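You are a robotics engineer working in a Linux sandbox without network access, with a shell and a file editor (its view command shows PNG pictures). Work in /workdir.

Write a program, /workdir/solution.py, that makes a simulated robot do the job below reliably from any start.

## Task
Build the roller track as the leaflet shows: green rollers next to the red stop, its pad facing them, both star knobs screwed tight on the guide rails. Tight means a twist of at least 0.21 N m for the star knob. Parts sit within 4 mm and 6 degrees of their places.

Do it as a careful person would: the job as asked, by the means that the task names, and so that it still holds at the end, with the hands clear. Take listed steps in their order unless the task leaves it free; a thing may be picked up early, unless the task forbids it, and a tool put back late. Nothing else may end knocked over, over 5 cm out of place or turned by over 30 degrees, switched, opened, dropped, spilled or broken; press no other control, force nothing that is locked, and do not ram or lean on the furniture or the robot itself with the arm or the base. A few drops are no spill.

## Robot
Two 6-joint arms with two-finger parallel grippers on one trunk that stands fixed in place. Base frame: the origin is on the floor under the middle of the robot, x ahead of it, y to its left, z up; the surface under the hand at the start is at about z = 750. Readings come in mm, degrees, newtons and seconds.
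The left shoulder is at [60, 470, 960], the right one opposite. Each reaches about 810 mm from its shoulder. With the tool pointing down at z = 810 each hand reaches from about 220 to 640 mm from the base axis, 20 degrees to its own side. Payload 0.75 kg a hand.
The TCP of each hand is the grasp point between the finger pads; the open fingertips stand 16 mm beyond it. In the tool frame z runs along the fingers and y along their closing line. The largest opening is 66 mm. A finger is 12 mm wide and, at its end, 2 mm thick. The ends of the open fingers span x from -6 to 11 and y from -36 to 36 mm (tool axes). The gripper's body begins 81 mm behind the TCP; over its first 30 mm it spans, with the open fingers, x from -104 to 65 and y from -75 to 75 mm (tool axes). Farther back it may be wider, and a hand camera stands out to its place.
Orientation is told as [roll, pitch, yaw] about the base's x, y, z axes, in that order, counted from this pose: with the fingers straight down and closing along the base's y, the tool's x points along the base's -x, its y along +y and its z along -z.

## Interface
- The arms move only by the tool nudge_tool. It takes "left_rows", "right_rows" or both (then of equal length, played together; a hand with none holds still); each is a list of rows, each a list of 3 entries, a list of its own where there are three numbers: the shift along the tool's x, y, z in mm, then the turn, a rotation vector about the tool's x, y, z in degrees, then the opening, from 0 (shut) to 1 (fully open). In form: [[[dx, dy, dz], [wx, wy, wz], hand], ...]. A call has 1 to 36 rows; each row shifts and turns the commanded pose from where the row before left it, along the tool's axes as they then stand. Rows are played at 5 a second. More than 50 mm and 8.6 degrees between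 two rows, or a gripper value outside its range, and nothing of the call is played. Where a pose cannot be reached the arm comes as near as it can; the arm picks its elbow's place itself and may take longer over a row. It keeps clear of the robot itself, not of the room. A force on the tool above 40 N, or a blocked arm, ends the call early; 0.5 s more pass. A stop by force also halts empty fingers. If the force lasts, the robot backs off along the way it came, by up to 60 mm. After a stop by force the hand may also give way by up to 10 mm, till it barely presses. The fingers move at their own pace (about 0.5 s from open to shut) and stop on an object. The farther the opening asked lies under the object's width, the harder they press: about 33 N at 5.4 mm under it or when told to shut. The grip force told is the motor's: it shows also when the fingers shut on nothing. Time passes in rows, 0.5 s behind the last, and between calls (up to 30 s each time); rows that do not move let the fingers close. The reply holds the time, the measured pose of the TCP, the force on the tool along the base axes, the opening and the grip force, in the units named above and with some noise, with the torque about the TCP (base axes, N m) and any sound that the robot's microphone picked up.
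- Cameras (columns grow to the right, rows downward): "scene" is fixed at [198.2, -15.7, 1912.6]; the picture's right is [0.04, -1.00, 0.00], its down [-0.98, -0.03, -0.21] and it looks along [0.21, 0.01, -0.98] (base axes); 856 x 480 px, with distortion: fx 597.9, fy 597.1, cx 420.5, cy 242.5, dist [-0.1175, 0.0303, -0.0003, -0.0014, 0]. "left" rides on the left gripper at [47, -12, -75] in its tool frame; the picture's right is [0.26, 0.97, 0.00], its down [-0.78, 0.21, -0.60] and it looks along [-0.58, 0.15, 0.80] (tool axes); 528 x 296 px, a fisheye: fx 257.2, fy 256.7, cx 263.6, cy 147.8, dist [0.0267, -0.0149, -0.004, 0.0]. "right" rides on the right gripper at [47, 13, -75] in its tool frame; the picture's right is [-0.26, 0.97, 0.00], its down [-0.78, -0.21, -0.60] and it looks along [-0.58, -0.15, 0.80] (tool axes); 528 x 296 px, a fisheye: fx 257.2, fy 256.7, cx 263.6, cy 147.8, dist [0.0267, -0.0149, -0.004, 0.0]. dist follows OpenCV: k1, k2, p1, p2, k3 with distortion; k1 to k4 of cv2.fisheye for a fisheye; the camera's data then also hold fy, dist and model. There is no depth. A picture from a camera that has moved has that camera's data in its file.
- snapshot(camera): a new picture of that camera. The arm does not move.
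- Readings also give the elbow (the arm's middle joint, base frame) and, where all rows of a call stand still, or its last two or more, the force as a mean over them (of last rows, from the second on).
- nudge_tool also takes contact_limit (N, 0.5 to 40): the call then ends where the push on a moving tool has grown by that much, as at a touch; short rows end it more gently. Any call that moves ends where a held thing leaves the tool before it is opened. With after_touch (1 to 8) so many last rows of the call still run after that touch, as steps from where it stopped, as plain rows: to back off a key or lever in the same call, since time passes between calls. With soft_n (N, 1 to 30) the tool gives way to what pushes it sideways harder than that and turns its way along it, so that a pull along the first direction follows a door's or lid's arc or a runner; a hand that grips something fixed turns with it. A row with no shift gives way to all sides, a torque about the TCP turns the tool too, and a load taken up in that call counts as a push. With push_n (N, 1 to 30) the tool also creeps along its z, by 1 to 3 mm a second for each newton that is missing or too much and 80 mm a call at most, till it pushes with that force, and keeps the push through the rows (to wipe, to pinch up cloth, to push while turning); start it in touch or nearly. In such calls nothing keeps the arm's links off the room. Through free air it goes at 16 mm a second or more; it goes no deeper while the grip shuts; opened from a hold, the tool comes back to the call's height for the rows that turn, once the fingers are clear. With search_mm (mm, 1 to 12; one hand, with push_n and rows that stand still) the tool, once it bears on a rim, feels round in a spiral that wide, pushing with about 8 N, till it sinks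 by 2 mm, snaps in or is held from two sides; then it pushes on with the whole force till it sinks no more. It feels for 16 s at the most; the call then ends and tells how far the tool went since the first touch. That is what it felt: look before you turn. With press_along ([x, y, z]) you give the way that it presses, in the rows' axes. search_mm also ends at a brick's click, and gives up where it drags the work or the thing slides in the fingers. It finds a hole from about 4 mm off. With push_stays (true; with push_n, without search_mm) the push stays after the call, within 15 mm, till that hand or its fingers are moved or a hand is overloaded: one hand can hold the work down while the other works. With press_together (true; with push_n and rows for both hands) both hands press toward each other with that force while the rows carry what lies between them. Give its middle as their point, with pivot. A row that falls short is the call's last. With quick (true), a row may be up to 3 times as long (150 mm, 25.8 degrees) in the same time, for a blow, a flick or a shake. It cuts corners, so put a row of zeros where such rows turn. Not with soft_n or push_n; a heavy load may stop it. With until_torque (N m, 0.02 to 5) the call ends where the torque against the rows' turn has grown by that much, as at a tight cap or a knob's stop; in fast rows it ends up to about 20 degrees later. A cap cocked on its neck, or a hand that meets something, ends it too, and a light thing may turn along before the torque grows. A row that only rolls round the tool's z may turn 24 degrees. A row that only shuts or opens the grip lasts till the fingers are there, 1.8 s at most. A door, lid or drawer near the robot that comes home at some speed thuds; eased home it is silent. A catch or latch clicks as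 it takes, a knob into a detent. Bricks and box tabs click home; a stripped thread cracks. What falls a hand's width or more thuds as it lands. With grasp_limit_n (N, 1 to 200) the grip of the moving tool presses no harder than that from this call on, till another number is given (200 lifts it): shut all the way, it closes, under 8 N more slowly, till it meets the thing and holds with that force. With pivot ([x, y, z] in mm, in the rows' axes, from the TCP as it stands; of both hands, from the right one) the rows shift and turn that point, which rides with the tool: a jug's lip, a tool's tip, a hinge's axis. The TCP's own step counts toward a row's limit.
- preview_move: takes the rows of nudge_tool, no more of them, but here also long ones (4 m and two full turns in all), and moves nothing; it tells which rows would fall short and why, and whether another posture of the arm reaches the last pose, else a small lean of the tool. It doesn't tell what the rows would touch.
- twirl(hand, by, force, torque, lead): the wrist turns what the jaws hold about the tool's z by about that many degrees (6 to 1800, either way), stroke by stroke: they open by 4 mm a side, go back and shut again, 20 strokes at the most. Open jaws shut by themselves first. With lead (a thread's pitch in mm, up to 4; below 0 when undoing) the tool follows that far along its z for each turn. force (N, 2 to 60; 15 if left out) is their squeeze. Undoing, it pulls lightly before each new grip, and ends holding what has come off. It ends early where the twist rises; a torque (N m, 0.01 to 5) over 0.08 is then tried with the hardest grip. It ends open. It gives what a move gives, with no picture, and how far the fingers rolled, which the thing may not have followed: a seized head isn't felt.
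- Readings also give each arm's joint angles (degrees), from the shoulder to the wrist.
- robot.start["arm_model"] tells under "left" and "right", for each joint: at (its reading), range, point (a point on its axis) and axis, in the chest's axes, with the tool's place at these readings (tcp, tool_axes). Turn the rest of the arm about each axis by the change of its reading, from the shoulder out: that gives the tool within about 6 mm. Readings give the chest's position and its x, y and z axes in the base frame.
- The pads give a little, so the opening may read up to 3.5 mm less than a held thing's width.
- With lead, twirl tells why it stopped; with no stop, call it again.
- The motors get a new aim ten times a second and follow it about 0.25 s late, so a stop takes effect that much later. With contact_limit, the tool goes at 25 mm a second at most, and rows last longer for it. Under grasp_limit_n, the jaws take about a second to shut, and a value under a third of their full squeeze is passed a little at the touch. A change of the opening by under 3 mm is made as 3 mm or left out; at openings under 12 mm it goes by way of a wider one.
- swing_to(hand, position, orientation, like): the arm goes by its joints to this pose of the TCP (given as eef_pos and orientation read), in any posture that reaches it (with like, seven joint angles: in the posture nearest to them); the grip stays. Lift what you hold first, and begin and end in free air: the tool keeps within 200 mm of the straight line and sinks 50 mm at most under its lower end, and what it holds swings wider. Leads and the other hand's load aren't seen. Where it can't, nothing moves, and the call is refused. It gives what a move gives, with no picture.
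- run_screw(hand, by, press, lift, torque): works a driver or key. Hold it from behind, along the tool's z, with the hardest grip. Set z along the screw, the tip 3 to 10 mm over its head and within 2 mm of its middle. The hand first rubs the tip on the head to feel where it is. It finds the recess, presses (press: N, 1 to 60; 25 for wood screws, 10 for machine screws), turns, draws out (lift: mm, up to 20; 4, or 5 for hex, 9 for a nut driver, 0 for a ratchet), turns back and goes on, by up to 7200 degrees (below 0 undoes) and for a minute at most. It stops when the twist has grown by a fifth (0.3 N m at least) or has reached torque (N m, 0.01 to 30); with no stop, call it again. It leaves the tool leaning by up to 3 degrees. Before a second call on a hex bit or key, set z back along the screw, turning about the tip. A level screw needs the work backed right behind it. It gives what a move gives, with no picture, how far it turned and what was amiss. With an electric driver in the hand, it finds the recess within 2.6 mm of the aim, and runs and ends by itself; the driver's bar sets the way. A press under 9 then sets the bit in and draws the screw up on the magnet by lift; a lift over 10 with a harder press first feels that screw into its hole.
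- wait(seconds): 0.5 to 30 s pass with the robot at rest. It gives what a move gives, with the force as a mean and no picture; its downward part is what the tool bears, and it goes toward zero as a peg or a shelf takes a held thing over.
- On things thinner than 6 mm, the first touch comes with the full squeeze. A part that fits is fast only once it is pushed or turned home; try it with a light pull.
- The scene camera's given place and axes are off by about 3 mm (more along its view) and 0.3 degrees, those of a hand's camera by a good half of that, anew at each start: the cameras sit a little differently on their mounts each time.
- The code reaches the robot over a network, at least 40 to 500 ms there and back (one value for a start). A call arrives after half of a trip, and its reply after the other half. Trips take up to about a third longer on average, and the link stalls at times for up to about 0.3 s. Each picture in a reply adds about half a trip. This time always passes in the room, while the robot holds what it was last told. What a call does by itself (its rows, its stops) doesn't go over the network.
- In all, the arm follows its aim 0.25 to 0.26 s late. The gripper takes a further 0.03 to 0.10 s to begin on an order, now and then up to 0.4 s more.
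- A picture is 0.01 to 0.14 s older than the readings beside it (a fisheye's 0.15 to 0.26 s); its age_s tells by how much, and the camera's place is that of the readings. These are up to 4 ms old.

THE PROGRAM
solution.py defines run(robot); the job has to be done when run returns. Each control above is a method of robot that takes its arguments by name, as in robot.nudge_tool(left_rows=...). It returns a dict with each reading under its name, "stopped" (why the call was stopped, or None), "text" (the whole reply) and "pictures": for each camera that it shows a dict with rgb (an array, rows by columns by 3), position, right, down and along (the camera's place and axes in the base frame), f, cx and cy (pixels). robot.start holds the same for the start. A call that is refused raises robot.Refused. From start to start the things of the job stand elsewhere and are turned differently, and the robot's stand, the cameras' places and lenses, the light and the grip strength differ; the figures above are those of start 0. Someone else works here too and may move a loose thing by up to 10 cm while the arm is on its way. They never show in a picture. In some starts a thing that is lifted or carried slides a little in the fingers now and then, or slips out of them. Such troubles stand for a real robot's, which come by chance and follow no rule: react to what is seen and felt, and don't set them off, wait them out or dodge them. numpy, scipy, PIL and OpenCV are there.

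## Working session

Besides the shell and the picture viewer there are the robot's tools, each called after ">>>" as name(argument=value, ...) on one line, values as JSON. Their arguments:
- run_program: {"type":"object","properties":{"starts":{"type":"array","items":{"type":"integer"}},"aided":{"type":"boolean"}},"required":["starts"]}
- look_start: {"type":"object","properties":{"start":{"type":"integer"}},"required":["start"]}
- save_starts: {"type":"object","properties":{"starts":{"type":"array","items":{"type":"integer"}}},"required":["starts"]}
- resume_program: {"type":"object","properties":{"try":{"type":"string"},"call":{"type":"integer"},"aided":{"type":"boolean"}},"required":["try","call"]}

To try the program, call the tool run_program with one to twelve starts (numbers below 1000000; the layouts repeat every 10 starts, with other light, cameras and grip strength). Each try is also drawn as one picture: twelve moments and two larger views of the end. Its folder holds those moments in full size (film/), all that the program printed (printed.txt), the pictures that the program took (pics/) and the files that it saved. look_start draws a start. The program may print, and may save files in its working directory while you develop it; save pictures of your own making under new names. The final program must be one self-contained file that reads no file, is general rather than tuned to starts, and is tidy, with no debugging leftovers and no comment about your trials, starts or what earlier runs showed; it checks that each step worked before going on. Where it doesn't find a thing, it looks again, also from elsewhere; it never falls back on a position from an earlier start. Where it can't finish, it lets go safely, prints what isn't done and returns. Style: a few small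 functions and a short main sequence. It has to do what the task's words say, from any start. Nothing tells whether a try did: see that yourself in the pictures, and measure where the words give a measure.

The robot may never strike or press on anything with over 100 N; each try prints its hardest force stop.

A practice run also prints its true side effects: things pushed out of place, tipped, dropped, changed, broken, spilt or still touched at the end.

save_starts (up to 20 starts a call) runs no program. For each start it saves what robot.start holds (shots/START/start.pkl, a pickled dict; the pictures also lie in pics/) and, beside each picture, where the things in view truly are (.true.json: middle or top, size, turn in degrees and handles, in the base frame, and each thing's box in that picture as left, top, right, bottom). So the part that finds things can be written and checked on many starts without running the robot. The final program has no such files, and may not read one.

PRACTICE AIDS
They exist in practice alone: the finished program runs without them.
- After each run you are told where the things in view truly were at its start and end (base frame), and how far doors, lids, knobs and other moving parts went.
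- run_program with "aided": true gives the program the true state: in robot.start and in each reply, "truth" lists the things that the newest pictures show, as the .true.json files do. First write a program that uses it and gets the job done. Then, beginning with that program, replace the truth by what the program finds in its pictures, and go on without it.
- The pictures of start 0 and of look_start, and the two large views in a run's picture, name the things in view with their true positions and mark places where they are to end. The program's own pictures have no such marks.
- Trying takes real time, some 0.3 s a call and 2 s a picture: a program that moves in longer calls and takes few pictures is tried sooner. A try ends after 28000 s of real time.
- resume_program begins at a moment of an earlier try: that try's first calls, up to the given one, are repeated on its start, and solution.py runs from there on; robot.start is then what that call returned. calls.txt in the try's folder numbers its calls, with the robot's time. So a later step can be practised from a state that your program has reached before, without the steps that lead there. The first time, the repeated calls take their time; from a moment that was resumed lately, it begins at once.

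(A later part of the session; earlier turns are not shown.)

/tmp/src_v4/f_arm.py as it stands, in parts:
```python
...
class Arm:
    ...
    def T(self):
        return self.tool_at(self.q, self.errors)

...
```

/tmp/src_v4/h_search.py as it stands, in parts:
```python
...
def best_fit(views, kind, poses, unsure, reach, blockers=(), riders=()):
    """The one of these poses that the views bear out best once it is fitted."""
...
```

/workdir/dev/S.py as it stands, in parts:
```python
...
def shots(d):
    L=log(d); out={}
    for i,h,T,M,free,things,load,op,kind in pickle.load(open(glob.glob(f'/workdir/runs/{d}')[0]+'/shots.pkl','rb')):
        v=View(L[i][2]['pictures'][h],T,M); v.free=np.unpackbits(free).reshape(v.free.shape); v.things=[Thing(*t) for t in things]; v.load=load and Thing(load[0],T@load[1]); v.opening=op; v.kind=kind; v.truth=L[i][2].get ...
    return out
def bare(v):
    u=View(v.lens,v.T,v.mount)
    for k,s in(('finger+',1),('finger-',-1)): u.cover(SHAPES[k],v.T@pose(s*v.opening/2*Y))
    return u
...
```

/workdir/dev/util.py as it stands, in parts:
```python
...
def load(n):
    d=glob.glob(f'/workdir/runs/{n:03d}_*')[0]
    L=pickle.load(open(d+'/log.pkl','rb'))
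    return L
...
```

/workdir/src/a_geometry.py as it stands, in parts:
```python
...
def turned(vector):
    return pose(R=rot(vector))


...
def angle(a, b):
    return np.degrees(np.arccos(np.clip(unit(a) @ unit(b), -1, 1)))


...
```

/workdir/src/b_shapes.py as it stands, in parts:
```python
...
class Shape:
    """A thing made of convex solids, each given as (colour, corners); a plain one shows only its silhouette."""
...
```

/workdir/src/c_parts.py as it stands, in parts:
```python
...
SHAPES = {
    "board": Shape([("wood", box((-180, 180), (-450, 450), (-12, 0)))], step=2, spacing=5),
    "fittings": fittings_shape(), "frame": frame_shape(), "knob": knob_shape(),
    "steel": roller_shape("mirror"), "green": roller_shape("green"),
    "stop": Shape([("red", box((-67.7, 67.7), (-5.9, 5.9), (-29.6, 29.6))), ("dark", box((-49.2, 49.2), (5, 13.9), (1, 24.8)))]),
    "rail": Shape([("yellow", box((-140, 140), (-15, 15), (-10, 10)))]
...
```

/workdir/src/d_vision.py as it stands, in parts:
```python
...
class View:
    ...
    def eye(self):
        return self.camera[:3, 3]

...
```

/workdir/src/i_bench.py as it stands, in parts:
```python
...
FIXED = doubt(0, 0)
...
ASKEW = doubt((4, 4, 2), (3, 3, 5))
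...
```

```bash
cd /workdir; cat src/k_handling.py src/l_job.py
```

```text
# ---------------------------------------------------------------- handling

# How far above its seat a part first meets the frame.
ENTRY = {"steel": 21.5, "green": 21.5, "stop": 19, "rail": 31.5, "knob": 6}
PIN_HEIGHT, THREAD = 16.0, 6.5
TIGHT = 0.36  # N m as read: well over the 0.21 asked, since the reading is rough


def approach(bench, arm, thing, grasp, unsure):
    """Brings the open fingers round a thing, looking at it on the way."""
    arm.grip = WIDE_OPEN
    arm.travel(arm.lifted(thing.T @ grasp.tool @ pose((35, 0, -90))))
    bench.look(arm, thing, unsure, 18)
    arm.grip = min(grasp.width + PLAY, WIDE_OPEN)
    arm.line(thing.T @ grasp.tool @ pose(-38 * Z), 20)
    bench.look(arm, thing, unsure)
    arm.settle(thing.T @ grasp.tool @ pose(-24 * Z), within=1.2)
    arm.settle(thing.T @ grasp.tool, within=1.2, tries=2)
    note("  at grasp", difference(arm.T, thing.T @ grasp.tool))


def close(arm, thing, width):
    arm.set_grip(0)
    note("  closed", arm.opening, width)
    if not -5 < arm.opening - width < 4:
        raise Lost(thing)


def let_go(arm, play=PLAY):
    """Opens the fingers a little and draws them back."""
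    if arm.part:
        arm.part.T = arm.T @ arm.load.T
    arm.part = arm.load = None
    arm.relax()
    arm.set_grip(max(arm.grip, arm.opening + play))
    arm.line(arm.T @ pose(-45 * Z), 15)


def take(bench, part, leg):
    """Takes a part from where it lies, or from the other hand."""
    arm, part.T = leg.arm, leg.start
    if not arm.other.part:
        bench.park(arm.other)
    approach(bench, arm, part, leg.grasp, ASKEW)
    close(arm, part, leg.grasp.width)
    off = difference(inv(arm.T) @ part.T, inv(leg.grasp.tool))
    arm.part, arm.grasp = part, leg.grasp
    arm.load = Thing(part.kind, moved(inv(leg.grasp.tool), off[:3] * (1, 0, 1), off[3:] * Y))
    if arm.other.part:
        let_go(arm.other)
        arm.other.line(arm.other.T @ pose(-70 * Z), 30)
        bench.park(arm.other)
    else:
        arm.line(moved(arm.T, 25 * Z))


def offer(arm, T):
    """Holds a part out at a pose, for the other hand."""
    tool = T @ inv(arm.load.T)
    arm.travel(arm.lifted(tool @ pose(-60 * Z)))
    arm.line(tool, 20)


def holding(arm, T, height=0):
    """The tool's pose when the held part is that high above a pose."""
    return moved(T, height * Z) @ inv(arm.load.T)


def height_above(arm, T):
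    return (arm.T @ arm.load.T - T)[2, 3]


def mind_load(bench, arm, T):
    """Makes sure that the held part has not turned in the fingers too far to be put at a pose."""
    turn = abs(difference(arm.load.T, inv(arm.grasp.tool))[4])
    if turn > 6 and not np.isfinite(bench.room().effort(arm, holding(arm, T, 5)[None], arm.opening)[0]):
        raise Snag("the part has turned in the fingers")


def hover(bench, arm, seat, place):
    """Brings the held part to a place over its seat, looking at part and frame on the way."""
    arm.travel(bench.vantage(arm, holding(arm, bench.frame.T @ place, 30)))
    bench.look(arm, bench.frame, NUDGED)
    if arm.load.support < GONE:
        raise Snag("the part does not lie in the fingers as it should")
    mind_load(bench, arm, bench.frame.T @ seat)
    arm.line(arm.lifted(holding(arm, bench.frame.T @ place, 6)), 20)
    arm.line(holding(arm, bench.frame.T @ place, 6), 20)
    bench.glance(arm, bench.frame, LEVEL, 4)
    mind_load(bench, arm, bench.frame.T @ seat)
    arm.settle(holding(arm, bench.frame.T @ place), within=0.6, tries=5)
    note("  hover", difference(arm.T, holding(arm, bench.frame.T @ place)))


def slot_in(bench, arm, seat):
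    """Lowers a roller or the stop one end first, and rests that end against its wall before the other follows."""
    entry = ENTRY[arm.part.kind]
    stages = [(-5, entry + 11, 6), (-5, entry - 1, 6), (4, entry - 1, 6), (4, entry - 7, 0), (1, 10, 0), (0, 0, 0)]
    ways = np.array([[pose((0, side * y, WALL_TOP), rot(-side * tilt * X)) @ moved(seat, (z - WALL_TOP) * Z)
                      for y, z, tilt in stages] for side in (1, -1)])
    way = ways[bench.room().effort(arm, bench.frame.T @ ways[:, 2] @ inv(arm.load.T), arm.opening).argmin()]
    hover(bench, arm, seat, way[0])
    arm.follow(arm.joints(bench.frame.T @ way[1:] @ inv(arm.load.T)), 3, force=-3 * Z)
    note("  down", difference(arm.T, holding(arm, bench.frame.T @ seat)))
    return height_above(arm, bench.frame.T @ seat) < 8


def tap_down(arm, goal, level, play):
    """Lowers the held part past a level where a pin must enter it, tapping about in x, y and yaw until it does."""
    for tap in range(14):
        x, y, yaw = np.sqrt(tap) * rot(137.5 * tap * Z)[(0, 1, 1), 0] * play
        aim = moved(goal, (x, y, 0), yaw * Z)
        if tap:
            arm.line(holding(arm, aim, level + 4), 4)
        arm.line(holding(arm, aim, level - 5), 2, force=-2 * Z)
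        note("  tap", difference(arm.T @ arm.load.T, goal))
        if height_above(arm, goal) < level - 2.7:
            return True
    return False


def thread_on(bench, arm, seat):
    """Lowers a knob over its stud, or a rail over the stud and then over the pins."""
    entry = ENTRY[arm.part.kind]
    hover(bench, arm, seat, moved(seat, (entry + 4) * Z))
    if not tap_down(arm, bench.frame.T @ seat, entry, (0.8, 0.8, 0)):
        return False
    if arm.part.kind == "rail":
        bench.glance(arm, bench.frame, NUDGED)
        if not tap_down(arm, bench.frame.T @ seat, PIN_HEIGHT, (0.2, 0.2, 0.6)):
            return False
    arm.line(holding(arm, bench.frame.T @ seat), 3, force=-4 * Z)
    note("  down", difference(arm.T, holding(arm, bench.frame.T @ seat)))
    return height_above(arm, bench.frame.T @ seat) < 3.5


def set_down(bench, arm, T):
    arm.travel(arm.lifted(holding(arm, T, 40)))
    bench.glance(arm, bench.board, NUDGED)
    mind_load(bench, arm, T)
    arm.settle(holding(arm, T, 8), within=2)
    arm.line(holding(arm, T), 3, force=-Z)


def put(bench, arm, base, seat):
    """Puts the held part down, and makes sure that it sits where it should."""
    part = arm.part
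    method = thread_on if part.kind in ("rail", "knob") else slot_in
    if base is bench.board:
        set_down(bench, arm, base.T @ seat)
    elif not any(method(bench, arm, seat) for _ in range(4)):
        raise Snag("the part does not go home")
    let_go(arm)
    arm.grip = WIDE_OPEN
    arm.line(arm.lifted(arm.T @ pose((25, 0, -20))), 20)
    part.T = base.T @ seat
    seen = bench.glance(arm, part, ASKEW)
    note("  placed", difference(part.T, base.T @ seat))
    if base is bench.frame and sits(part, base.T @ seat):
        bench.fitted[part] = seat
    if base is bench.board and part.support < SURE:
        raise Lost(part)
    if not seen:
        raise Snag("the part is not plainly in its place")


def carry(bench, part, legs, base):
    """Follows a route as far as the next place where the part is put down."""
    seat = inv(base.T) @ legs[-1].end
    for leg in legs:
        note("leg", leg.arm.hand, part.kind, leg.grasp.width, leg.start[:3, 3].round(), leg.end[:3, 3].round())
        if leg.arm.part is not part:
            take(bench, part, leg)
        mark(bench)
        if leg is legs[-1]:
            return put(bench, leg.arm, base, seat)
        if leg.end[2, 3] < SAFE_HEIGHT:
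            return put(bench, leg.arm, bench.board, inv(bench.board.T) @ leg.end)
        offer(leg.arm, leg.end)


def wind(arm):
    """Gives the knob in the fingers one stroke, going on in small steps if it resists; tells whether it is tight."""
    with contextlib.suppress(Snag):
        arm.roll(300, 12, until_torque=0.15)
        return False
    for step in (7, 3, 3, 3, 3, 3, 3, 3, 3):
        arm.roll(step)
        note("  twist", arm.q[5], arm.twist)
        if arm.twist > TIGHT:
            return True
    return False


def tighten(bench, knob, seat):
    """Screws a knob from the top of its stud down onto the rail; one that resists too early is turned back and tried again."""
    holds = moved(seat, 8.5 * Z) @ spins(30) @ pose(R=DOWN)
    facing = holds[:, 1, 0] * np.sign(seat[1, 3])
    efforts = np.array([bench.room(knob).effort(arm, bench.frame.T @ holds) - facing for arm in bench.arms])
    side, hold = np.unravel_index(efforts.argmin(), efforts.shape)
    arm = bench.arms[side]
    bench.park(arm.other)
    approach(bench, arm, bench.frame, Grasp(holds[hold], 40, 0), NUDGED)
    arm.relax()
    for _ in range(12):
        arm.roll(-165 - arm.q[5])
        close(arm, knob, 31)
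        note("  stroke", difference(arm.T, bench.frame.T @ holds[hold])[:3])
        if not wind(arm):
            bench.strokes[knob] += 1
            arm.set_grip(50)
        elif bench.strokes[knob] > 3:
            bench.fitted[knob] = seat
            return let_go(arm, 2 * PLAY)
    raise Lost(knob) if bench.strokes[knob] > 3 else Snag("a knob jams high on its stud")


# ---------------------------------------------------------------- sliding the board

WALL = 35.8


def screwing(bench, frame):
    """How hard it is to screw the knobs onto a frame that stands at this pose."""
    tools = frame @ [[pose((STUD_X, y, 100), DOWN) @ spin for spin in spins(90)] for y in (RAIL_Y, -RAIL_Y)]
    knobs = [part for part in bench.loose() if part.kind == "knob"]
    return np.min([strain(arm.joints(tools)).min(1) + REGRIP * all(knob.T[1, 3] * arm.side < 0 for knob in knobs)
                   for arm in bench.arms], axis=0).sum()


def on_board(part):
    return apply(part.T, part.shape.corners)[:, 2].min() > BOARD_TOP - 5


def in_the_way(bench, station):
    """The parts on the table that the board would run into on its way to a station."""
    corners = box((-184, 184), (-454, 454), (-20, 100))
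    swept = Shape([("wood", np.vstack([apply(T, corners) for T in (bench.board.T, station)]))], step=999)
    return [part for part in bench.loose() if not on_board(part) and swept.distance(apply(part.T, part.shape.points)).min() < 0]


def frame_holds(bench, station):
    """The effort of sliding the board to a station, and the grasps of the two hands on the frame's near wall."""
    near = -np.sign(bench.frame.T[0, 1])
    holds = [Grasp(pose((x, near * RAIL_Y, 44), rot(tilt * Y) @ DOWN) @ spin @ pose((-2.5, 0, -10)), WALL, 2 - abs(x) / 60)
             for x in (-124, -72, 84, 133) for tilt in (-30, -15, 0, 15, 30) for spin in spins(180)]
    room = bench.room(*[part for part in bench.fitted if part.kind in ("steel", "green")])
    tools = bench.frame.T @ [hold.tool for hold in holds]
    left, right = (room.effort(arm, tools, WALL + PLAY) + strain(arm.joints(station @ inv(bench.board.T) @ tools))
                   + [hold.effort for hold in holds] for arm in bench.arms)
    efforts = left[:, None] + right + clashes(holds, holds)
    return efforts.min(), [holds[k] for k in np.unravel_index(efforts.argmin(), efforts.shape)]


def handy_station(bench):
    """Where to slide the board so that both studs can be reached from straight above."""
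    def effort(station):
        return (screwing(bench, station @ inv(bench.board.T) @ bench.frame.T) + frame_holds(bench, station)[0] / 4
                + 4 * len(in_the_way(bench, station)) + norm(station - bench.home) / 100)

    x = max(bench.home[0, 3] - 105, 382)
    return min((pose((x, y, BOARD_TOP), bench.home[:3, :3]) for y in range(-200, 201, 20)), key=effort)


def slide_board(bench, station):
    """Takes the frame's near wall in both hands, and slides frame and board over the table."""
    effort, holds = frame_holds(bench, station)
    if not np.isfinite(effort) or norm(station - bench.board.T) < 10:
        raise Snag("the work cannot be brought into reach")
    note("slide", bench.board.T[:2, 3], station[:2, 3], [h.tool[0, 3] for h in holds])
    cargo = {part: inv(bench.board.T) @ part.T for part in bench.loose() if on_board(part)}
    under = inv(bench.frame.T) @ bench.board.T
    bench.park(bench.right)
    for arm, hold in zip(bench.arms, holds):
        approach(bench, arm, bench.frame, hold, NUDGED)
        close(arm, bench.frame, WALL)
    drag(bench, station @ inv(under))
    bench.board.T = bench.frame.T @ under
    for arm in bench.arms:
        let_go(arm)
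    for arm in bench.arms:
        arm.line(arm.lifted(arm.T), 20)
        bench.glance(arm, bench.frame, NUDGED, 14)
        bench.park(arm)
    for part, T in cargo.items():
        part.T = bench.board.T @ T


def drag(bench, goal):
    """Moves the frame, held in both hands, to a pose, and takes the strain off the arms there."""
    grips, wound = [inv(bench.frame.T) @ arm.T for arm in bench.arms], np.zeros((2, 6))
    for _ in range(3):
        shares = np.linspace(0, 1, int(duration(bench.frame.T, goal, 8, 2)) + 4)[1:]
        path = np.array([moved(between(bench.frame.T, goal, share), Z) for share in shares])
        bench.left.play(*[arm.rows(arm.joints(path @ grip)) + arm.still(2) for arm, grip in zip(bench.arms, grips)])
        for arm, total in zip(bench.arms, wound):
            total += arm.aim - arm.q - arm.lead
            arm.aim = arm.q + arm.lead
        (a, b), (c, d) = [arm.T[:3, 3] for arm in bench.arms], [grip[:3, 3] for grip in grips]
        R = rot((heading(a - b) - heading(c - d)) * Z)
        bench.frame.T = pose([*((a + b - R @ (c + d)) / 2)[:2], bench.frame.T[2, 3]], R)
        note("  slid", difference(bench.frame.T, goal), a, b)
        if norm(difference(bench.frame.T, goal)) < 5:
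            break
    for arm, total in zip(bench.arms, wound):
        arm.aim = arm.aim + total
    bench.left.play(*[arm.rows([arm.q] * 2) for arm in bench.arms])


# ---------------------------------------------------------------- the job

NAMES = {"steel": "steel roller", "green": "green roller", "stop": "end stop", "rail": "guide rail", "knob": "star knob",
         "board": "board"}


def steps(bench):
    """The leaflet's steps, as the kind of each part and its seat on the frame."""
    def base(seat):
        return (bench.frame.T @ seat)[:3, 3]

    rollers = [pose((x, 0, 42.5), rot(90 * Z)) for x in NOTCHES]
    sides = sorted((pose(y * Y) for y in (RAIL_Y, -RAIL_Y)), key=lambda side: base(side)[0])
    return ([("steel", seat) for seat in sorted(rollers[:4], key=lambda seat: base(seat)[1])]
            + [("green", seat) for seat in sorted(rollers[4:], key=lambda seat: base(seat)[1])]
            + [("stop", pose((STOP_SLOT, 0, 61), rot(90 * Z)))]
            + [("rail", side @ pose((WALL_TOP + 10) * Z)) for side in sides]
            + [("knob", side @ pose((STUD_X, 0, WALL_TOP + 33))) for side in sides[::-1]])


def occupant(bench, seat):
    return next((part for part, T in bench.fitted.items() if norm((T - seat)[:3, 3]) < 2), None)


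def undone(bench):
    return [(kind, seat) for kind, seat in steps(bench) if not occupant(bench, seat)]


def choose(bench, kind, seat):
    """The part to use for a seat, and its route there."""
    options = [(np.inf, None, [])]
    for regrips in (False, True):
        for part in bench.loose():
            if part.kind == kind:
                effort, legs = Routes(bench, part, regrips).best([bench.frame.T @ seat], from_above=kind == "knob")
                options.append((effort + abs(part.T[1, 3]) / 60, part, legs))
        effort, part, legs = min(options, key=lambda option: option[0])
        note("choose", kind, effort, len(legs))
        if effort < 22:
            break
    return part, legs


def set_aside(bench, part):
    """Lays a part on a free spot of the board."""
    for regrips, rests in itertools.product((False, True), (1, 4)):
        routes = Routes(bench, part, regrips)
        legs = routes.best(free_spots(bench, part, routes.room, rests))[1]
        if legs:
            return carry(bench, part, legs, bench.board)
    raise Snag("there is no place to lay a part aside")


def advance(bench):
    """Makes the next move of the job; where a seat is out of reach, toward drawing the board near."""
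    kind, seat = undone(bench)[0]
    if kind not in ("rail", "knob") or np.isfinite(screwing(bench, bench.frame.T)):
        place = moved(seat, THREAD * Z) if kind == "knob" else seat
        if occupant(bench, place):
            return tighten(bench, occupant(bench, place), seat)
        part, legs = choose(bench, kind, place)
        if legs:
            return carry(bench, part, legs, bench.frame)
        if bench.missing(kind):
            raise Snag(f"a {NAMES[kind]} is not to be found")
    station = handy_station(bench)
    for part in in_the_way(bench, station):
        return set_aside(bench, part)
    slide_board(bench, station)


def untidy(bench):
    """What is still to be put back."""
    return bench.held() + [bench.board] * int(norm(bench.board.T - bench.home) > 35)


def tidy_up(bench):
    for part in bench.held():
        return set_aside(bench, part)
    slide_board(bench, moved(bench.home, -12 * X))


def recover(bench, snag):
    """Looks how things stand now, and frees the hands."""
    suspects = [thing for thing in snag.args if isinstance(thing, Thing)]
    spot = (suspects or [max(bench.arms, key=lambda arm: norm(arm.q[1:] - FOLDED[1:]))])[0].T[:3, 3]
    for arm in bench.arms:
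        arm.play(arm.still(3))
        slipped = arm.part and abs(arm.opening - arm.grasp.width) > 5
        suspects += [arm.part] if slipped else []
        if slipped or arm.grip < WIDE_OPEN and arm.part in (None, arm.other.part):
            let_go(arm)
    for part in set(suspects) & set(bench.parts) - set(bench.held()):
        bench.forget(part)
    bench.review(spot)
    for arm in bench.arms:
        if arm.part:
            arm.grasp = arm.grasp._replace(tool=inv(arm.load.T))
            set_aside(bench, arm.part)


def work_off(bench, left, move):
    """Repeats a move until nothing is left to do, looking afresh after each snag; gives up when it stops gaining."""
    snag, least, idle = None, np.inf, 0
    while (snag or left(bench)) and idle < 24:
        idle += 1
        if len(left(bench)) < least:
            least, idle, bench.setbacks = len(left(bench)), 0, 0
        try:
            if snag:
                recover(bench, snag)
            else:
                mark(bench)
                move(bench)
            snag = None
        except (Snag, bench.robot.Refused) as new:
            note("SNAG", new.args and getattr(new.args[0], "kind", new.args[0]))
            snag = new
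            bench.setbacks += 1


def surveyed(bench):
    for attempt in range(4):
        bench.setbacks = attempt
        with contextlib.suppress(Snag, bench.robot.Refused):
            bench.survey()
            return True
    return False


def run(robot):
    bench = Bench(robot)
    if not surveyed(bench):
        print("Not done: the whole job, since the board or the frame was not found")
        return
    work_off(bench, undone, advance)
    work_off(bench, untidy, tidy_up)
    for arm in bench.arms:
        with contextlib.suppress(Snag, robot.Refused):
            bench.park(arm)
    for kind, _ in undone(bench):
        print("Not done:", NAMES[kind])
    for thing in untidy(bench):
        print("Not put back:", NAMES[thing.kind])
```

```bash
cd /workdir/dev; ls; cat S.py; cat rec.py; cat e6.py; cat go final nt sh.py t8.py t10.py ed.py py
```

```text
S.py
arm0.py
ba0.py
base0.py
cache.py
cal.pkl
cal.py
cal2.py
cam0.py
cams3.pkl
d1.py
dims.py
e1.py
e2.py
e3.py
e4.py
e5.py
e6.py
ed.py
final
fing.py
fing2.py
frm.py
go
hand0.py
hv.py
jac.py
k1.py
k2.py
k3.py
lag.py
lag2.py
lerr.py
mk
mkset.py
mock.py
nt
old
p1.py
p2.py
par
prt.py
py
rec.py
refine.py
sh.py
sv.py
t.py
t10.py
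t2.py
t3.py
t4.py
t5.py
t6.py
t7.py
t8.py
t9.py
taps.py
util.py
# loads the source parts into this namespace
import glob,sys,pickle,json,time
for _f in sorted(glob.glob('/workdir/src/[a-z]_*.py')): exec(compile(open(_f).read(),_f,'exec'))
from util import *
np.set_printoptions(suppress=True,linewidth=200,precision=2)
def rd(r,h): return pose(r[h+'_eef_pos'], Rotation.from_euler('xyz', r[h+'_orientation'], degrees=True).as_matrix() @ DOWN)
def start(s): return pickle.load(open(f'/workdir/shots/{s}/start.pkl','rb'))
def draw(view,things,s=2.0,gamma=0.8,blockers=()):
    im=cv2.resize(view.lens['rgb'],None,fx=s,fy=s,interpolation=cv2.INTER_CUBIC); im=(255*(im/255.)**gamma).astype(np.uint8)
    cs,_=cv2.findContours(cv2.resize(view.free,None,fx=s,fy=s),cv2.RETR_LIST,cv2.CHAIN_APPROX_NONE); cv2.drawContours(im,cs,-1,(0,160,160),1)
    for t in things:
        m=Matches(view,t,list(things)+list(blockers),2); w=m.pull(0.8)[3]
        for p,k in zip(m.pixels,w):
            cv2.circle(im,tuple((((p+.5)*s-.5)*8).astype(int)),8,(0,255,0) if k>0.4 else (255,0,0),-1,cv2.LINE_AA,3)
    return im
class Fake:
    def __init__(s,st): s.start=st
def truth(s):
    d={}
    for f in sorted(glob.glob(f'/workdir/shots/{s%10}/pics/*.true.json'))+sorted(glob.glob(f'/workdir/shots/{s%10+10}/pics/*.true.json')):
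        j=json.load(open(f)); j=j if isinstance(j,list) else j.get('things',j)
        for t in j: d.setdefault((t['name'],round(t['centre'][0]/8),round(t['centre'][1]/8)),t)
    return list(d.values())
def log(d): return pickle.load(open(glob.glob(f'/workdir/runs/{d}')[0]+'/log.pkl','rb'))
NOTES=[]
def note(*a): NOTES.append(' '.join(f'{x:.2f}' if isinstance(x,(float,np.floating)) else str(x) for x in a))
KIND={'steel roller':'steel','green brake roller':'green','red end stop':'stop','yellow guide rail':'rail','star knob':'knob','blue track frame':'frame','roller track board':'board'}
def compare(b,T):
    o=[]
    for p in b.parts:
        t=min((t for t in T if KIND.get(t['name'])==p.kind),key=lambda t:norm(t['centre']-p.T[:3,3])); e=norm(t['centre']-p.T[:3,3])
        o.append(f"{p.kind[:3]} {e:.0f}/{p.support:.2f}"+(f"/t{angle(p.T[:3,2],Z):.0f}:{t['tilt']}" if p.kind in('stop','knob') else '')+(f"/h{heading(p.T[:,0]):.0f}" if p.kind=='rail' else '')+('!!' if e>20 else ''))
    return ' '.join(o)+' MISSING '*any(b.missing(k) for k in COUNTS)+' '.join(k for k in COUNTS if b.missing(k))
def true_bench(s):
    b=_tb(s); b.home=b.board.T; b.frame.riders=b.fitted; return b
def _tb(s):
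    b=Bench(Fake(start(s))); T=log(f'008_start{20+s%10}')[0][2]['truth']
    for t in T:
        k=KIND.get(t['name']); R=rot(t['yaw']*Z)
        if k=='board': b.board=Thing(k,pose(t['centre']))
        elif k=='frame': b.frame=Thing(k,pose(t['centre']-41*Z,R))
        elif k in('steel','green'): b.parts.append(Thing(k,pose(t['centre'],R@rot(90*Z))))
        elif k=='stop': P=pose(t['centre'],{2:rot(-52*Z)@rot(90*X),4:rot(8*Z)@rot(-90*X)}.get(s%10,R@rot(90*Z))); b.parts.append(Thing(k,P@pose(-4*Y)))
        elif k: b.parts.append(Thing(k,pose(t['centre'],R@rot(t['tilt']*X))))
    return b
def show(legs): return ' > '.join(f"{l.arm.hand[0]}[w{l.grasp.width:.0f} x{l.grasp.tool[0,3]:.0f} t{angle((l.start@l.grasp.tool)[:3,2],-Z):.0f}/{angle((l.end@l.grasp.tool)[:3,2],-Z):.0f}]@{l.end[0,3]:.0f},{l.end[1,3]:.0f}"+'^'*int(l.end[2,3]>900) for l in legs)
def shot(*a): pass
def mark(*a): pass
def shots(d):
    L=log(d); out={}
    for i,h,T,M,free,things,load,op,kind in pickle.load(open(glob.glob(f'/workdir/runs/{d}')[0]+'/shots.pkl','rb')):
        v=View(L[i][2]['pictures'][h],T,M); v.free=np.unpackbits(free).reshape(v.free.shape); v.things=[Thing(*t) for t in things]; v.load=load and Thing(load[0],T@load[1]); v.opening=op; v.kind=kind; v.truth=L[i][2].get('truth'); out[i]=v
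    return out
def bare(v):
    u=View(v.lens,v.T,v.mount)
    for k,s in(('finger+',1),('finger-',-1)): u.cover(SHAPES[k],v.T@pose(s*v.opening/2*Y))
    return u
def loaderr(d):
    for i,v in shots(d).items():
        if v.load and v.truth:
            F=next(t for t in v.things if t.kind=='frame'); tf=[t for t in v.truth if KIND.get(t['name'])=='frame']; tp=[t for t in v.truth if KIND.get(t['name'])==v.load.kind]
            if not tf or not tp: continue
            tp=min(tp,key=lambda t:norm(t['centre']-v.load.T[:3,3])); c=apply(v.load.T,4*Y*(v.load.kind=='stop'))
            print(i,v.load.kind,'believed-true',(c-F.T[:3,3]-41*Z)-(np.subtract(tp['centre'],tf[0]['centre'])),'true',tp['centre'],tp.get('yaw'),tp.get('tilt'))
def trace(d,a,b,name='knob',zmin=800):
    L=log(d) if isinstance(d,str) else d
    for i in range(a,b+1):
        n,k,r=L[i]
        if 'clock' not in r: print(i,n,k); continue
        h='left' if 'left_rows' in k else 'right'; rows=k[h+'_rows']; P=np.array(r[h+'_eef_pos'])
        ts=[t for t in r.get('truth',[]) if name in t['name'] and t['centre'][2]>zmin]; t=min(ts,key=lambda t:norm(t['centre']-P)) if ts else None; f=[(*map(int,t['centre'][:2]),int(t['yaw'])) for t in r.get('truth',[]) if 'frame' in t['name']]
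        print(i,h[0],len(rows),P,'F',np.round(r[h+'_force']).astype(int),'j6',r[h+'_joint angles'][6],'Tz',r[h+'_ft_torque'][2],'op',r[h+'_opening'],int(r[h+'_grip_force']),t and (*map(int,t['centre']),int(t['yaw']),t.get('tilt')),*f,*[l[:110] for l in r['text'].split('\n') if not l.startswith(('left_','right_','chest','clock','left joints','right joints'))])
def errs(d):
    "believed-true of held part relative to frame, in frame axes, at the last look before each placing"
    S=shots(d); ks=sorted(S); out=[]
    for i,j in zip(ks,ks[1:]):
        v=S[i]
        if v.load and v.truth and v.kind=='frame' and (not S[j].load or j-i>3):
            F=next(t for t in v.things if t.kind=='frame'); tf=[t for t in v.truth if KIND.get(t['name'])=='frame']; tp=[t for t in v.truth if KIND.get(t['name'])==v.load.kind]
            if not tf or not tp: continue
            tp=min(tp,key=lambda t:norm(t['centre']-v.load.T[:3,3])); c=apply(v.load.T,4*Y*(v.load.kind=='stop'))
            e=apply(inv(F.T),c)-41*Z-rot(-tf[0]['yaw']*Z)@np.subtract(tp['centre'],tf[0]['centre']); e2=F.T[:3,:3].T@((c-F.T[:3,3]-41*Z)-np.subtract(tp['centre'],tf[0]['centre']))
            if norm(e2)<25: out.append((i,v.load.kind,e2,angle(v.T[:3,2],-Z)))
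    return out
import pickle,time,traceback,os
np.set_printoptions(suppress=True,linewidth=200,precision=1)
LOG=[]; NOTES=[]; SHOTS=[]; MARKS={}
class Rec:
    def __init__(s,robot): s._r=robot; s.start=robot.start; s.Refused=robot.Refused; LOG.clear(); LOG.append(('start',{},robot.start))
    def __getattr__(s,n):
        if n.startswith('_'): raise AttributeError(n)
        def f(**k):
            r=getattr(s._r,n)(**k); LOG.append((n,k,r))
            if r.get('stopped'): note('STOPPED',n,r['stopped'])
            return r
        return f
def note(*a): NOTES.append(f'{len(LOG)-1} '+' '.join(f'{x:.2f}' if isinstance(x,float) else ' '.join(str(x).split()) if isinstance(x,np.ndarray) else str(x) for x in a))
def shot(b,arm,view,thing): SHOTS.append((len(LOG)-1,arm.hand,view.T,view.mount,np.packbits(view.free),[(t.kind,t.T) for t in b.things([arm.part])],arm.load and (arm.load.kind,arm.load.T),arm.opening,thing.kind))
def mark(b):
    P=b.parts.index; note('MARK',len(b.fitted))
    MARKS[len(LOG)-1]=dict(home=b.home,board=b.board.T,frame=b.frame.T,parts=[(p.kind,p.T) for p in b.parts],fitted=[(P(p),s) for p,s in b.fitted.items()],scene=b.scene.T,pics=b.robot.start['pictures'],
        arms=[dict(errors=a.errors.copy(),doubt=a.doubt.copy(),mount=a.mount,aim=a.aim,grip=a.grip,held=a.part and (P(a.part),tuple(a.grasp),a.load.T)) for a in b.arms],reply=[r for n,k,r in LOG if 'clock' in r][-1])
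def restore(robot,run,call):
    m=RESUME if 'RESUME' in globals() else pickle.load(open(f'/workdir/runs/{run}/marks.pkl','rb'))[call]
    robot.start=dict(m['reply'],pictures=m['pics']); b=Bench(robot); b.scene.T=m['scene']
    b.board,b.frame=Thing('board',m['board']),Thing('frame',m['frame']); b.parts=[Thing(*p) for p in m['parts']]; b.frame.riders=b.fitted={b.parts[i]:s for i,s in m['fitted']}; b.home=m['home']
    for a,d in zip(b.arms,m['arms']):
        a.__dict__.update(d)
        if a.held: a.part=b.parts[a.held[0]]; a.grasp=min(grasps(a.part.kind),key=lambda g:norm(g.tool-a.held[1][0])); a.load=Thing(a.part.kind,a.held[2])
    return b
def save():
    pickle.dump(LOG,open('log.pkl','wb')); pickle.dump(SHOTS,open('shots.pkl','wb')); pickle.dump(MARKS,open('marks.pkl','wb')); open('notes.txt','w').write('\n'.join(NOTES)+'\n')
_run=globals().get('run')
def run(robot):
    try: _run(Rec(robot))
    except Exception: note(traceback.format_exc()[-900:])
    finally: save()


def run(robot):
    b=restore(robot,*FROM) if FROM else Bench(robot)
    if not FROM: surveyed(b); NOTES[:]=[n for n in NOTES if 'survey' in n]; note([k for k in COUNTS if b.missing(k)])
    work_off(b,lambda b:undone(b)[:max(0,len(undone(b))-(11-UPTO))],advance)
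    note('UNDONE',[k for k,_ in undone(b)])
    if UPTO>=11: work_off(b,untidy,tidy_up)
    for arm in b.arms: b.park(arm)
    note('END',[r for n,k,r in LOG if 'clock' in r][-1]['clock']); mark(b)
#!/bin/bash
# go UPTO [run call | -] [extra files]
cd /workdir/dev; up=$1; if [ -n "$2" ] && [ "$2" != - ]; then fr="('$(basename $(ls -d ../runs/$2*))',$3)"; shift 3; else fr=None; shift; shift; fi
echo "UPTO=$up; FROM=$fr" > /tmp/cfg.py; ./mk /tmp/cfg.py e6.py "$@"
#!/bin/bash
cd /workdir; cat src/[a-y]_*.py | grep -vE '^\s*(note|shot|mark)\(|^\s*before = arm.T$' | python3 -c "import sys; sys.stdout.write(sys.stdin.read().rstrip()+'\n')" > solution.py; python3 -c "import ast;ast.parse(open('/workdir/solution.py').read())"; wc solution.py
#!/bin/bash
# nt run from to
awk -v a=$2 -v b=$3 '$1>=a && $1<=b' /workdir/runs/$1/notes.txt | sed 's/-0\. /0 /g; s/\. / /g; s/  */ /g' | cut -c1-${4:-150}
from S import *
# sh.py run:call ...
C={}; V=[]
for a in sys.argv[1:]:
    d,i=a.split(':'); d=d.replace('_','_start'); C.setdefault(d,None); C[d]=C[d] or shots(d); V.append(C[d][int(i)])
s=1.0 if len(V)>4 else 1.45
sheet([draw(bare(v),v.things+([v.load] if v.load else []),s) for v in V],3 if len(V)>4 else min(2,len(V)),labels=sys.argv[1:])
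import sys; A=sys.argv[1:]; sys.argv=sys.argv[:1]
exec(open('t7.py').read())
def first(s):
    L=log(s); R=Replay(L); b=R.b=Bench(R); NOTES.clear(); V=[]; b.search=V.extend; b.survey(); return b,V,L
if __name__=='__main__':
  for s in A:
    b,V,L=first(s)
    for k in COUNTS: b.find(k,V)
    print(s,[k for k in COUNTS if b.missing(k)]); print('\n'.join(n for n in NOTES if 'cand' in n and (b.missing(n.split()[1]) or 'rail' in n)))
    for p in b.parts[:2]:
        print('rail',heading(p.T[:,0]),[(round(t.evidence,1),round(t.support,2),t.samples) for t in (best_fit(V,'rail',[p.T@sp],NUDGED,4,b.things([p])) for sp in spins(180))])
    M=pickle.load(open(f'/workdir/runs/{s}/marks.pkl','rb')); print([heading(T[:,0]) for k,T in M[min(M)]['parts'] if k=='rail'])
import sys; B=sys.argv[1:]; sys.argv=sys.argv[:1]
exec(open('/workdir/dev/t8.py').read())
import os
def cached(s):
    f=f'/tmp/sv_{s}.pkl'
    if not os.path.exists(f):
        b,V,L=first(s)
        for k in ('rail','stop','green','knob'): b.find(k,V)
        T=[t for n,k,r in L[:28] for t in r.get('truth',[])]; fr=[t for t in T if 'frame' in t['name']][0]; W=b.frame.T@inv(pose(fr['centre']-41*Z,rot(fr['yaw']*Z)))
        T=list({(t['name'],round(t['centre'][0]/8),round(t['centre'][1]/8)):dict(t,centre=apply(W,t['centre'])) for t in T}.values())
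        b.robot=b.left.robot=b.right.robot=None; pickle.dump((b,V,T),open(f,'wb'))
    return pickle.load(open(f,'rb'))
for s in B: cached(s.split('/')[-1])
import glob
def sub(a,b,f=None,n=1):
    hits=[p for p in sorted(glob.glob('/workdir/src/*.py')) if a in open(p).read() and (f is None or '/src/'+f in p)]
    assert len(hits)==1,(a[:70],hits); s=open(hits[0]).read(); assert n==0 or s.count(a)==n,(a[:70],s.count(a)); open(hits[0],'w').write(s.replace(a,b))
def fn(name,new,f=None):
    "replace a whole def (function or method)"
    import re
    hits=[(p,m) for p in sorted(glob.glob('/workdir/src/*.py')) if f is None or '/src/'+f in p for m in re.finditer(r'^( *)def '+name+r'\(.*\n(?:(?:\1 +.*)?\n)*',open(p).read(),re.M)]
    assert len(hits)==1,(name,hits); p,m=hits[0]; s=open(p).read(); old=m.group(0); tail=old[len(old.rstrip('\n')):]
    open(p,'w').write(s[:m.start()]+(new.strip('\n')+tail if new.strip() else '')+s[m.end():])
#!/bin/bash
cd /workdir/dev; export OMP_NUM_THREADS=1 OPENBLAS_NUM_THREADS=1; (echo "from S import *"; cat) | timeout ${1:-550} python3 -
```

```bash
cd /workdir/dev; ./nt 018_start64 140 520 | cut -c1-200 | head -220
```

```text
143 again board [0 -0.7 0 0 0 -0.1] 0.93
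143 again frame [ 0.4 -0.1 0 0 0 0 ] 0.78
143 cand steel [ 585 -190 779.] 0.20 64
143 cand steel [ 713 -238 766.] 0.25 123
143 cand steel [ 714 -152 767.] 0.37 91
143 cand steel [609 -24 780.] 0.16 61
143 cand steel [299 363 772.] 0.36 53
143 cand steel [ 702 -122 768.] 0.30 123
143 cand steel [707 -96 775.] 0.24 101
143 cand steel [ 602 -248 771.] 0.07 66
143 cand steel [605 358 772.] 0.24 78
143 cand steel [658 73 764.] 0.32 80
143 cand steel [ 475 -221 776.] 0.33 108
143 cand steel [ 486 -185 778.] 0.17 164
143 cand steel [ 575 -180 824.] 0.12 160
143 cand steel [471 125 782.] 0.30 101
143 cand steel [464 -55 831.] 0.26 136
143 cand steel [464 30 832.] 0.30 222
143 cand steel [565 102 825.] 0.15 155
143 cand steel [450 126 821.] 0.12 203
143 cand steel [472 34 798.] 0.26 105
143 cand steel [562 39 828.] 0.23 128
143 MARK 2
143 choose steel inf 0
143 choose steel inf 0
143 SNAG a steel roller is not to be found
148 SNAG right hand out of reach, approached as far as the arm can
159 again board [-0.7 -0.9 0 0 0 0 ] 0.92
159 again frame [-0.5 -0.3 0 0 0 0 ] 0.76
159 cand steel [530 236 777.] 0.71 31
159 cand steel [370 236 777.] 0.77 35
159 cand steel [ 712 -223 771.] 0.39 22
159 cand steel [684 77 759.] 0.46 20
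159 cand steel [ 703 -122 771.] 0.39 22
159 cand steel [693 -22 771.] 0.38 20
159 cand steel [ 716 -164 765.] 0.50 21
159 cand steel [ 715 -202 759.] 0.46 22
159 cand steel [702 -68 771.] 0.37 19
159 cand steel [ 735 -275 765.] 0.24 18
159 MARK 2
159 choose steel 6.22 1
159 leg left steel 30 [530 236 777.] [476 50 804.]
161 look steel [-1 1.7 2.2 0 0.1 0.1] 0.83 66 arm [ 0 -0.3 -0.5]
163 look steel [-1 -0.3 0.2 0.1 -1.9 -0.3] 0.83 41 arm [ 0.1 0 0 ]
165 at grasp [ 0.7 -0.8 -0.3 0.2 0.2 -0.2]
166 closed 29.00 30
167 MARK 2
169 load [-1.1 0.1 2.9 0.1 -2.7 -0.3] 0.82 166
169 look frame [-0.6 -0.2 0 0 0 -0.2] 0.78 528 arm [0.1 0 0.1]
172 load [ 1.4 0 -0.4 0 -0.5 0 ] 0.76 174
172 look frame [-0.1 -0.2 0 0 0 0 ] 0.70 495 arm [0 0.1 -0.1]
177 hover [-0.7 -0.5 0.1 -0.1 0 0.2]
178 down [-0.2 -0.7 5.4 -0.1 -0.4 -0.6]
183 look steel [ 1 1.3 -0.1 0 1.4 -0.5] 0.51 60 arm [-0.1 0 0 ]
183 placed [ 0.5 1.2 -0.2 0 1.4 -0.6]
183 MARK 3
183 choose steel 5.65 1
183 leg left steel 30 [370 236 777.] [476 103 804.]
185 look steel [-1 1.7 2.3 0.1 0.1 -1.2] 0.82 65 arm [ 0.1 -0.1 -0.3]
187 look steel [ 0.8 -0.1 0.2 0 1.7 0.3] 0.85 43 arm [0 0.1 0 ]
190 at grasp [ 0.2 0.5 -0.8 0 -0.2 -0.2]
191 closed 29.00 30
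192 MARK 3
194 load [-0.4 -0.1 2.1 0 -2.1 0.1] 0.79 178
194 look frame [ 0.6 -0.3 0 0 0 0.2] 0.71 494 arm [0 0 0.1]
197 load [-0.1 0.1 -0.1 0 0.1 0.1] 0.71 181
197 look frame [ 0.1 -0.4 0 0 0 -0.1] 0.73 528 arm [-0.2 0.2 0 ]
198 hover [-0.2 0.2 0.8 -0.1 0.3 0.2]
199 down [-0.2 0.3 0.9 -0.1 -0.3 -0.2]
204 look steel [ 1 -1.3 0.4 0 -0.3 -0.1] 0.45 65 arm [-0.1 0 -0.1]
204 placed [0 0 0 0 0 0.]
204 SNAG the part is not plainly in its place
214 again board [ 0.7 -1 0 0 0 -0.1] 0.96
214 again frame [ 0.2 0.1 0 0 0 -0.1] 0.74
214 confirm steel [ 2.7 0.7 0.2 0.1 -2.1 2.3] 0.69 78
214 confirm steel [ 2.3 0.4 0.8 0 -1.9 0.9] 0.75 79
214 confirm steel [ 2.5 0.6 0.2 0 -2.3 0.5] 0.75 74
214 confirm steel [ 1.3 -0.9 0.6 -0.2 -0.8 -0.9] 0.65 117
214 confirm green [ 0.1 -0.2 0.5 0 0.9 0 ] 0.91 234
214 MARK 4
214 choose green inf 0
214 choose green 14.65 2
214 leg left green 30 [369 303 779.] [298 34 777.]
216 look green [ 0.8 0 0.7 0.5 0.7 -0.1] 0.88 190 arm [0 0.1 0.1]
218 look green [-1.6 0.6 -1.8 -0.1 -2 -0.2] 0.88 188 arm [0 0.1 0 ]
223 at grasp [ 0.1 0 -1 -0.1 0.1 -0.4]
224 closed 29.00 30
225 MARK 4
227 load [-2.6 0.2 -0.2 0.1 1.5 -0.6] 0.98 190
227 look board [-0.1 0 0 0 0 0.1] 0.64 5 arm [ 0.1 -0.1 -0.3]
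234 look green [ 6.6 -1.2 1.5 0.2 0.7 0 ] 0.90 185 arm [-0.2 0 -0.2]
234 placed [ 6.6 -1.1 1.5 0.2 0.7 0 ]
234 MARK 4
234 choose green 2.87 1
234 leg right green 30 [305 33 778.] [ 477 -158 805.]
237 look green [ 0 -0.8 0.8 0.6 0.3 0.2] 0.91 191 arm [ 0 0 0.1]
239 look green [-0.1 1.1 -1.2 -1.6 0.2 -0.1] 0.90 188 arm [ 0.1 0 0.5]
243 at grasp [ 0.7 1 0.2 -0.1 -0.1 0.4]
244 closed 29.00 30
245 MARK 4
248 load [-1.8 -0.2 -0.7 -0.1 1 0.5] 0.97 195
248 look frame [-0.8 0.3 0 0 0 -0.2] 0.79 593 arm [ 0 0 -0.1]
251 load [-1 0 0 0 0.2 0 ] 0.88 196
251 look frame [-0.2 0 0 0 0 0 ] 0.73 429 arm [0 0 0.4]
256 hover [-0.1 0.8 0.9 0 0.1 0.2]
257 down [-0.2 2.9 8.2 0.3 -0.4 -0.2]
259 load [ 0.7 0 0 0 -0.3 -0.1] 0.98 196
259 look frame [ 0.2 -0.3 0 0 0 0.1] 0.82 631 arm [0 0 0.]
262 load [-0.6 0 0 0 0 0 ] 0.86 196
262 look frame [-0.3 0.2 0 0 0 0 ] 0.73 423 arm [ 0.1 -0.1 0.1]
267 hover [-0.6 0 -0.5 0.3 0 -0.1]
268 down [-0.3 1.8 6.7 0.2 -0.3 0.1]
273 look green [ 1.2 -0.7 -0.4 0 -1.1 -0.2] 0.75 214 arm [-0.1 0.1 0.1]
273 placed [ 0.8 -0.3 -0.3 0 -1.2 -0.1]
273 MARK 5
273 choose green inf 0
273 choose green 15.08 2
273 leg left green 30 [529 302 779.] [298 33 776.]
276 look green [-0.3 0.3 0.6 0.4 1.9 0.2] 0.90 180 arm [ 0 -0.1 -0.1]
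278 look green [ 0.9 0.5 -2.2 -0.2 -0.5 0.1] 0.97 180 arm [0 0.1 0.1]
280 at grasp [-0.3 0.9 -0.4 0 0 0.1]
281 closed 29.00 30
282 MARK 5
284 load [-1.4 0.1 1.2 0 -0.3 0 ] 0.88 175
284 look board [ 0.5 -0.1 0 0 0 -0.2] 0.90 24 arm [ 0 -0.1 0.4]
292 look green [-3.6 0.5 1.2 -1 -0.4 0 ] 0.96 156 arm [ 0.2 0 0.2]
292 placed [-3.3 0 1.1 -1 -0.4 0.2]
292 MARK 5
292 choose green 2.81 1
292 leg right green 30 [295 34 778.] [ 477 -106 805.]
295 look green [0 -0.3 1 1.1 0.7 0.3] 0.90 196 arm [0 0 -0.4]
297 look green [ 0.1 -1.1 -1.8 -0.3 -0.2 -0.1] 0.83 191 arm [0 0 0.1]
299 at grasp [-0.4 0 -0.5 -0.2 0.2 -0.2]
300 closed 29.00 30
301 MARK 5
304 load [-0.1 -0.2 -0.2 0 -0.1 -0.1] 0.95 194
304 look frame [-1 -0.5 0 0 0 -0.4] 0.79 687 arm [ 0.1 0.1 0 ]
307 load [ 0.1 -0.1 -0.1 0 0 0 ] 0.96 195
307 look frame [-0.1 -0.2 0 0 0 0 ] 0.70 562 arm [ 0 0.2 -0.1]
308 hover [-0.1 -0.2 -0.6 0.1 0 0 ]
309 down [0 1.3 5.8 0.4 -0.1 0.1]
314 look green [ 0.6 0.7 -0.7 -0.1 -1 -0.2] 0.77 212 arm [-0.1 0 0.2]
314 placed [ 0.7 0.5 -0.5 -0.1 -1 -0.2]
314 MARK 6
314 choose stop inf 0
314 choose stop 28.76 3
314 leg right stop 60 [ 562 -525 764.] [400 0 990.]
317 look stop [-0.4 0.4 0.8 1 -0.7 0 ] 0.99 153 arm [0 0.1 0 ]
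319 look stop [ 0 0.1 0 0 0 0.2] 0.00 169 arm [0.1 0 0.1]
319 SNAG stop
330 again board [-0.6 -0.2 0 0 0 0.1] 0.92
330 again frame [ 0.3 1.6 0 0 0 -0.2] 0.81
330 cand stop [ 566 -553 764.] 0.10 472
330 cand stop [ 519 -561 765.] 0.94 488
330 MARK 6
330 choose stop inf 0
330 choose stop 28.73 3
330 leg right stop 60 [ 519 -561 765.] [400 0 990.]
332 look stop [0.9 0.3 0.7 0.2 0.1 0.1] 0.99 104 arm [-0.1 0 -0.1]
334 look stop [-0.5 -0.2 -0.5 -0.1 -0.3 0.1] 0.99 123 arm [0.1 0 0.1]
339 at grasp [ 1.1 -0.1 0.2 0 -0.1 0 ]
340 closed 59.40 60
341 MARK 6
344 leg left stop 20 [400 0 990.] [343 -11 791.]
346 look stop [-2 6.3 -1.2 -1.1 3.5 5.6] 0.41 211 arm [0 -0.2 0 ]
348 look stop [-0.9 3.3 -0.3 -0.6 0.8 -0.4] 0.19 188 arm [0 -0.1 -0.3]
353 at grasp [ 0.3 -0.9 0.6 -0.3 -0.3 -0.1]
354 closed 11.70 20
354 SNAG stop
369 again board [ 1 -0.6 0 0 0 0.1] 0.91
369 again frame [ 0.8 -1.2 0 0 0 -0.1] 0.77
369 confirm steel [ 1.7 -1 0.2 0 -0.8 -0.2] 0.86 71
369 confirm steel [ 1.9 -0.2 0.3 0 -0.9 0.1] 0.84 58
369 confirm steel [ 1.8 0.5 0.7 0 -1.5 -0.2] 0.80 80
369 confirm steel [ 2.4 -0.8 0.6 -0.1 -1.8 -0.8] 0.69 74
369 confirm green [ 1.6 -0.5 -0.1 0.2 -0.7 -0.3] 0.80 215
369 confirm green [ 2.5 -0.4 -0.1 0.1 -1.7 0.8] 0.83 218
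369 leg right stop 60 [400 0 990.] [ 313 -133 775.]
369 MARK 6
371 load [0 0 3.1 0.1 -4.1 0 ] 1.00 136
371 look board [ 0.1 -0.2 0 0 0 -0.1] 0.79 26 arm [0 0 -0.2]
378 look stop [-0.1 -0.4 1.9 0.4 -0.3 -0.1] 0.99 104 arm [ 0.1 0 0 ]
378 placed [ 0.2 -0.4 1.9 0.4 -0.3 -0.1]
378 MARK 6
378 choose stop inf 0
378 choose stop 18.02 2
378 leg left stop 60 [ 313 -133 777.] [400 0 990.]
381 look stop [-0.1 1.8 -0.7 0.3 0.4 -0.2] 0.95 93 arm [0 0 0.1]
383 look stop [ 0.2 -0.1 -1.1 -0.4 0.2 0 ] 0.99 127 arm [ 0.1 -0.1 -0.1]
386 at grasp [-1.2 0.4 -0.5 0.6 0.1 -0.1]
387 closed 59.40 60
388 MARK 6
390 leg right stop 20 [400 0 990.] [ 479 -203 823.]
392 look stop [-1.1 -1 1.5 0.5 0.8 -1.3] 0.73 153 arm [ 0 0.2 -0.3]
394 look stop [ 0.4 -1.2 1.1 1.5 -0.3 -0.6] 0.69 192 arm [-0.1 0.1 -0.1]
399 at grasp [ 0.8 0.2 -0.4 0.1 0.1 0.1]
400 closed 11.30 20
400 SNAG stop
414 again board [ 0.4 0 0 0 0 -0.1] 0.97
414 again frame [ 0.7 -0.3 0 0 0 -0.1] 0.80
414 confirm steel [ 1.2 0.1 0.5 0 -0.1 0.3] 0.68 89
414 confirm steel [ 1.3 -0.5 0.5 0 0.2 -0.1] 0.68 82
414 confirm steel [ 2.6 -0.4 0.2 0 -1.7 -0.7] 0.54 86
414 confirm steel [ 0.9 -3 -0.1 0 0 -3.8] 0.43 74
414 confirm green [ 1.6 -0.3 0.5 0.5 -0.6 0 ] 0.87 234
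414 confirm green [ 1.3 0.5 0.2 0.3 -0.1 0.3] 0.84 309
414 leg left stop 60 [399 -2 993.] [314 -42 775.]
414 MARK 6
416 load [-0.3 0 -0.4 0 0.2 0 ] 0.83 145
416 look board [0 -1.3 0 0 0 -0.2] 0.73 9 arm [-0.1 0 0 ]
424 look stop [-0.2 1.9 1 0.9 -0.3 0.3] 0.98 81 arm [ 0.1 -0.1 -0.1]
424 placed [-0.1 1.3 1 0.9 -0.3 0.3]
424 MARK 6
424 choose stop inf 0
424 choose stop 15.27 2
424 leg left stop 60 [313 -41 776.] [400 0 990.]
426 look stop [-0.4 -1.2 0.5 -0.7 0.1 0 ] 0.99 105 arm [ 0.1 0 -0.1]
428 look stop [ 0 0.3 -0.4 -0.4 0.1 0.1] 0.99 124 arm [ 0.1 0 -0.2]
432 at grasp [-1.2 0.9 -1.1 0.1 0.3 -0.3]
433 closed 59.40 60
```

```bash
cd /workdir/dev; ./py <<'E'
SHAPES['pad']=Shape([SHAPES['stop'].solids[1]])
for d in ['018_start64','017_start34','018_start62','017_start32','018_start61','018_start68']:
    S=shots(d); print(d)
    for i,v in S.items():
        inhand=v.load and v.load.kind=='stop'
        if v.kind!='stop' and not inhand: continue
        st=v.load if inhand else next(t for t in v.things if t.kind=='stop')
        u=bare(v) if inhand else v
        others=[t for t in v.things if t is not st]
        o=[]
        for F in (np.eye(4),turned(180*Y)):
            t=best_fit([u],'stop',[st.T@F],ASKEW,8,others); p=best_fit([u],'pad',[t.T],FIXED,2.5,[t]+others)
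            o.append(f'{t.support:.2f}/{t.evidence:5.1f}/{t.samples:3d} pad {p.support:.2f}/{p.evidence:5.1f}/{p.samples:3d}')
        tr=[t for t in v.truth or [] if 'stop' in t['name']]
        print(i,'H' if inhand else ' ',' | '.join(o),'tilt',round(angle(st.T[:3,2],Z)),tr and tr[0].get('tilt'),round(st.T[2,3]))
E
```

```text
018_start64
317   0.99/ 84.2/153 pad 0.00/  0.0/  0 | 0.99/ 82.5/150 pad 0.00/  0.0/  0 tilt 90 90 765
319   0.00/-50.9/170 pad 0.00/  0.0/  0 | 0.00/-50.0/167 pad 0.00/  0.0/  0 tilt 90 90 765
332   0.99/ 57.8/104 pad 0.00/  0.0/  0 | 0.99/ 57.9/104 pad 0.00/  0.0/  0 tilt 90 90 765
334   0.99/ 67.9/123 pad 0.00/  0.0/  0 | 0.99/ 66.3/120 pad 0.00/  0.0/  0 tilt 90 90 765Traceback (most recent call last):
  File "<stdin>", line 8, in <module>
StopIteration
```

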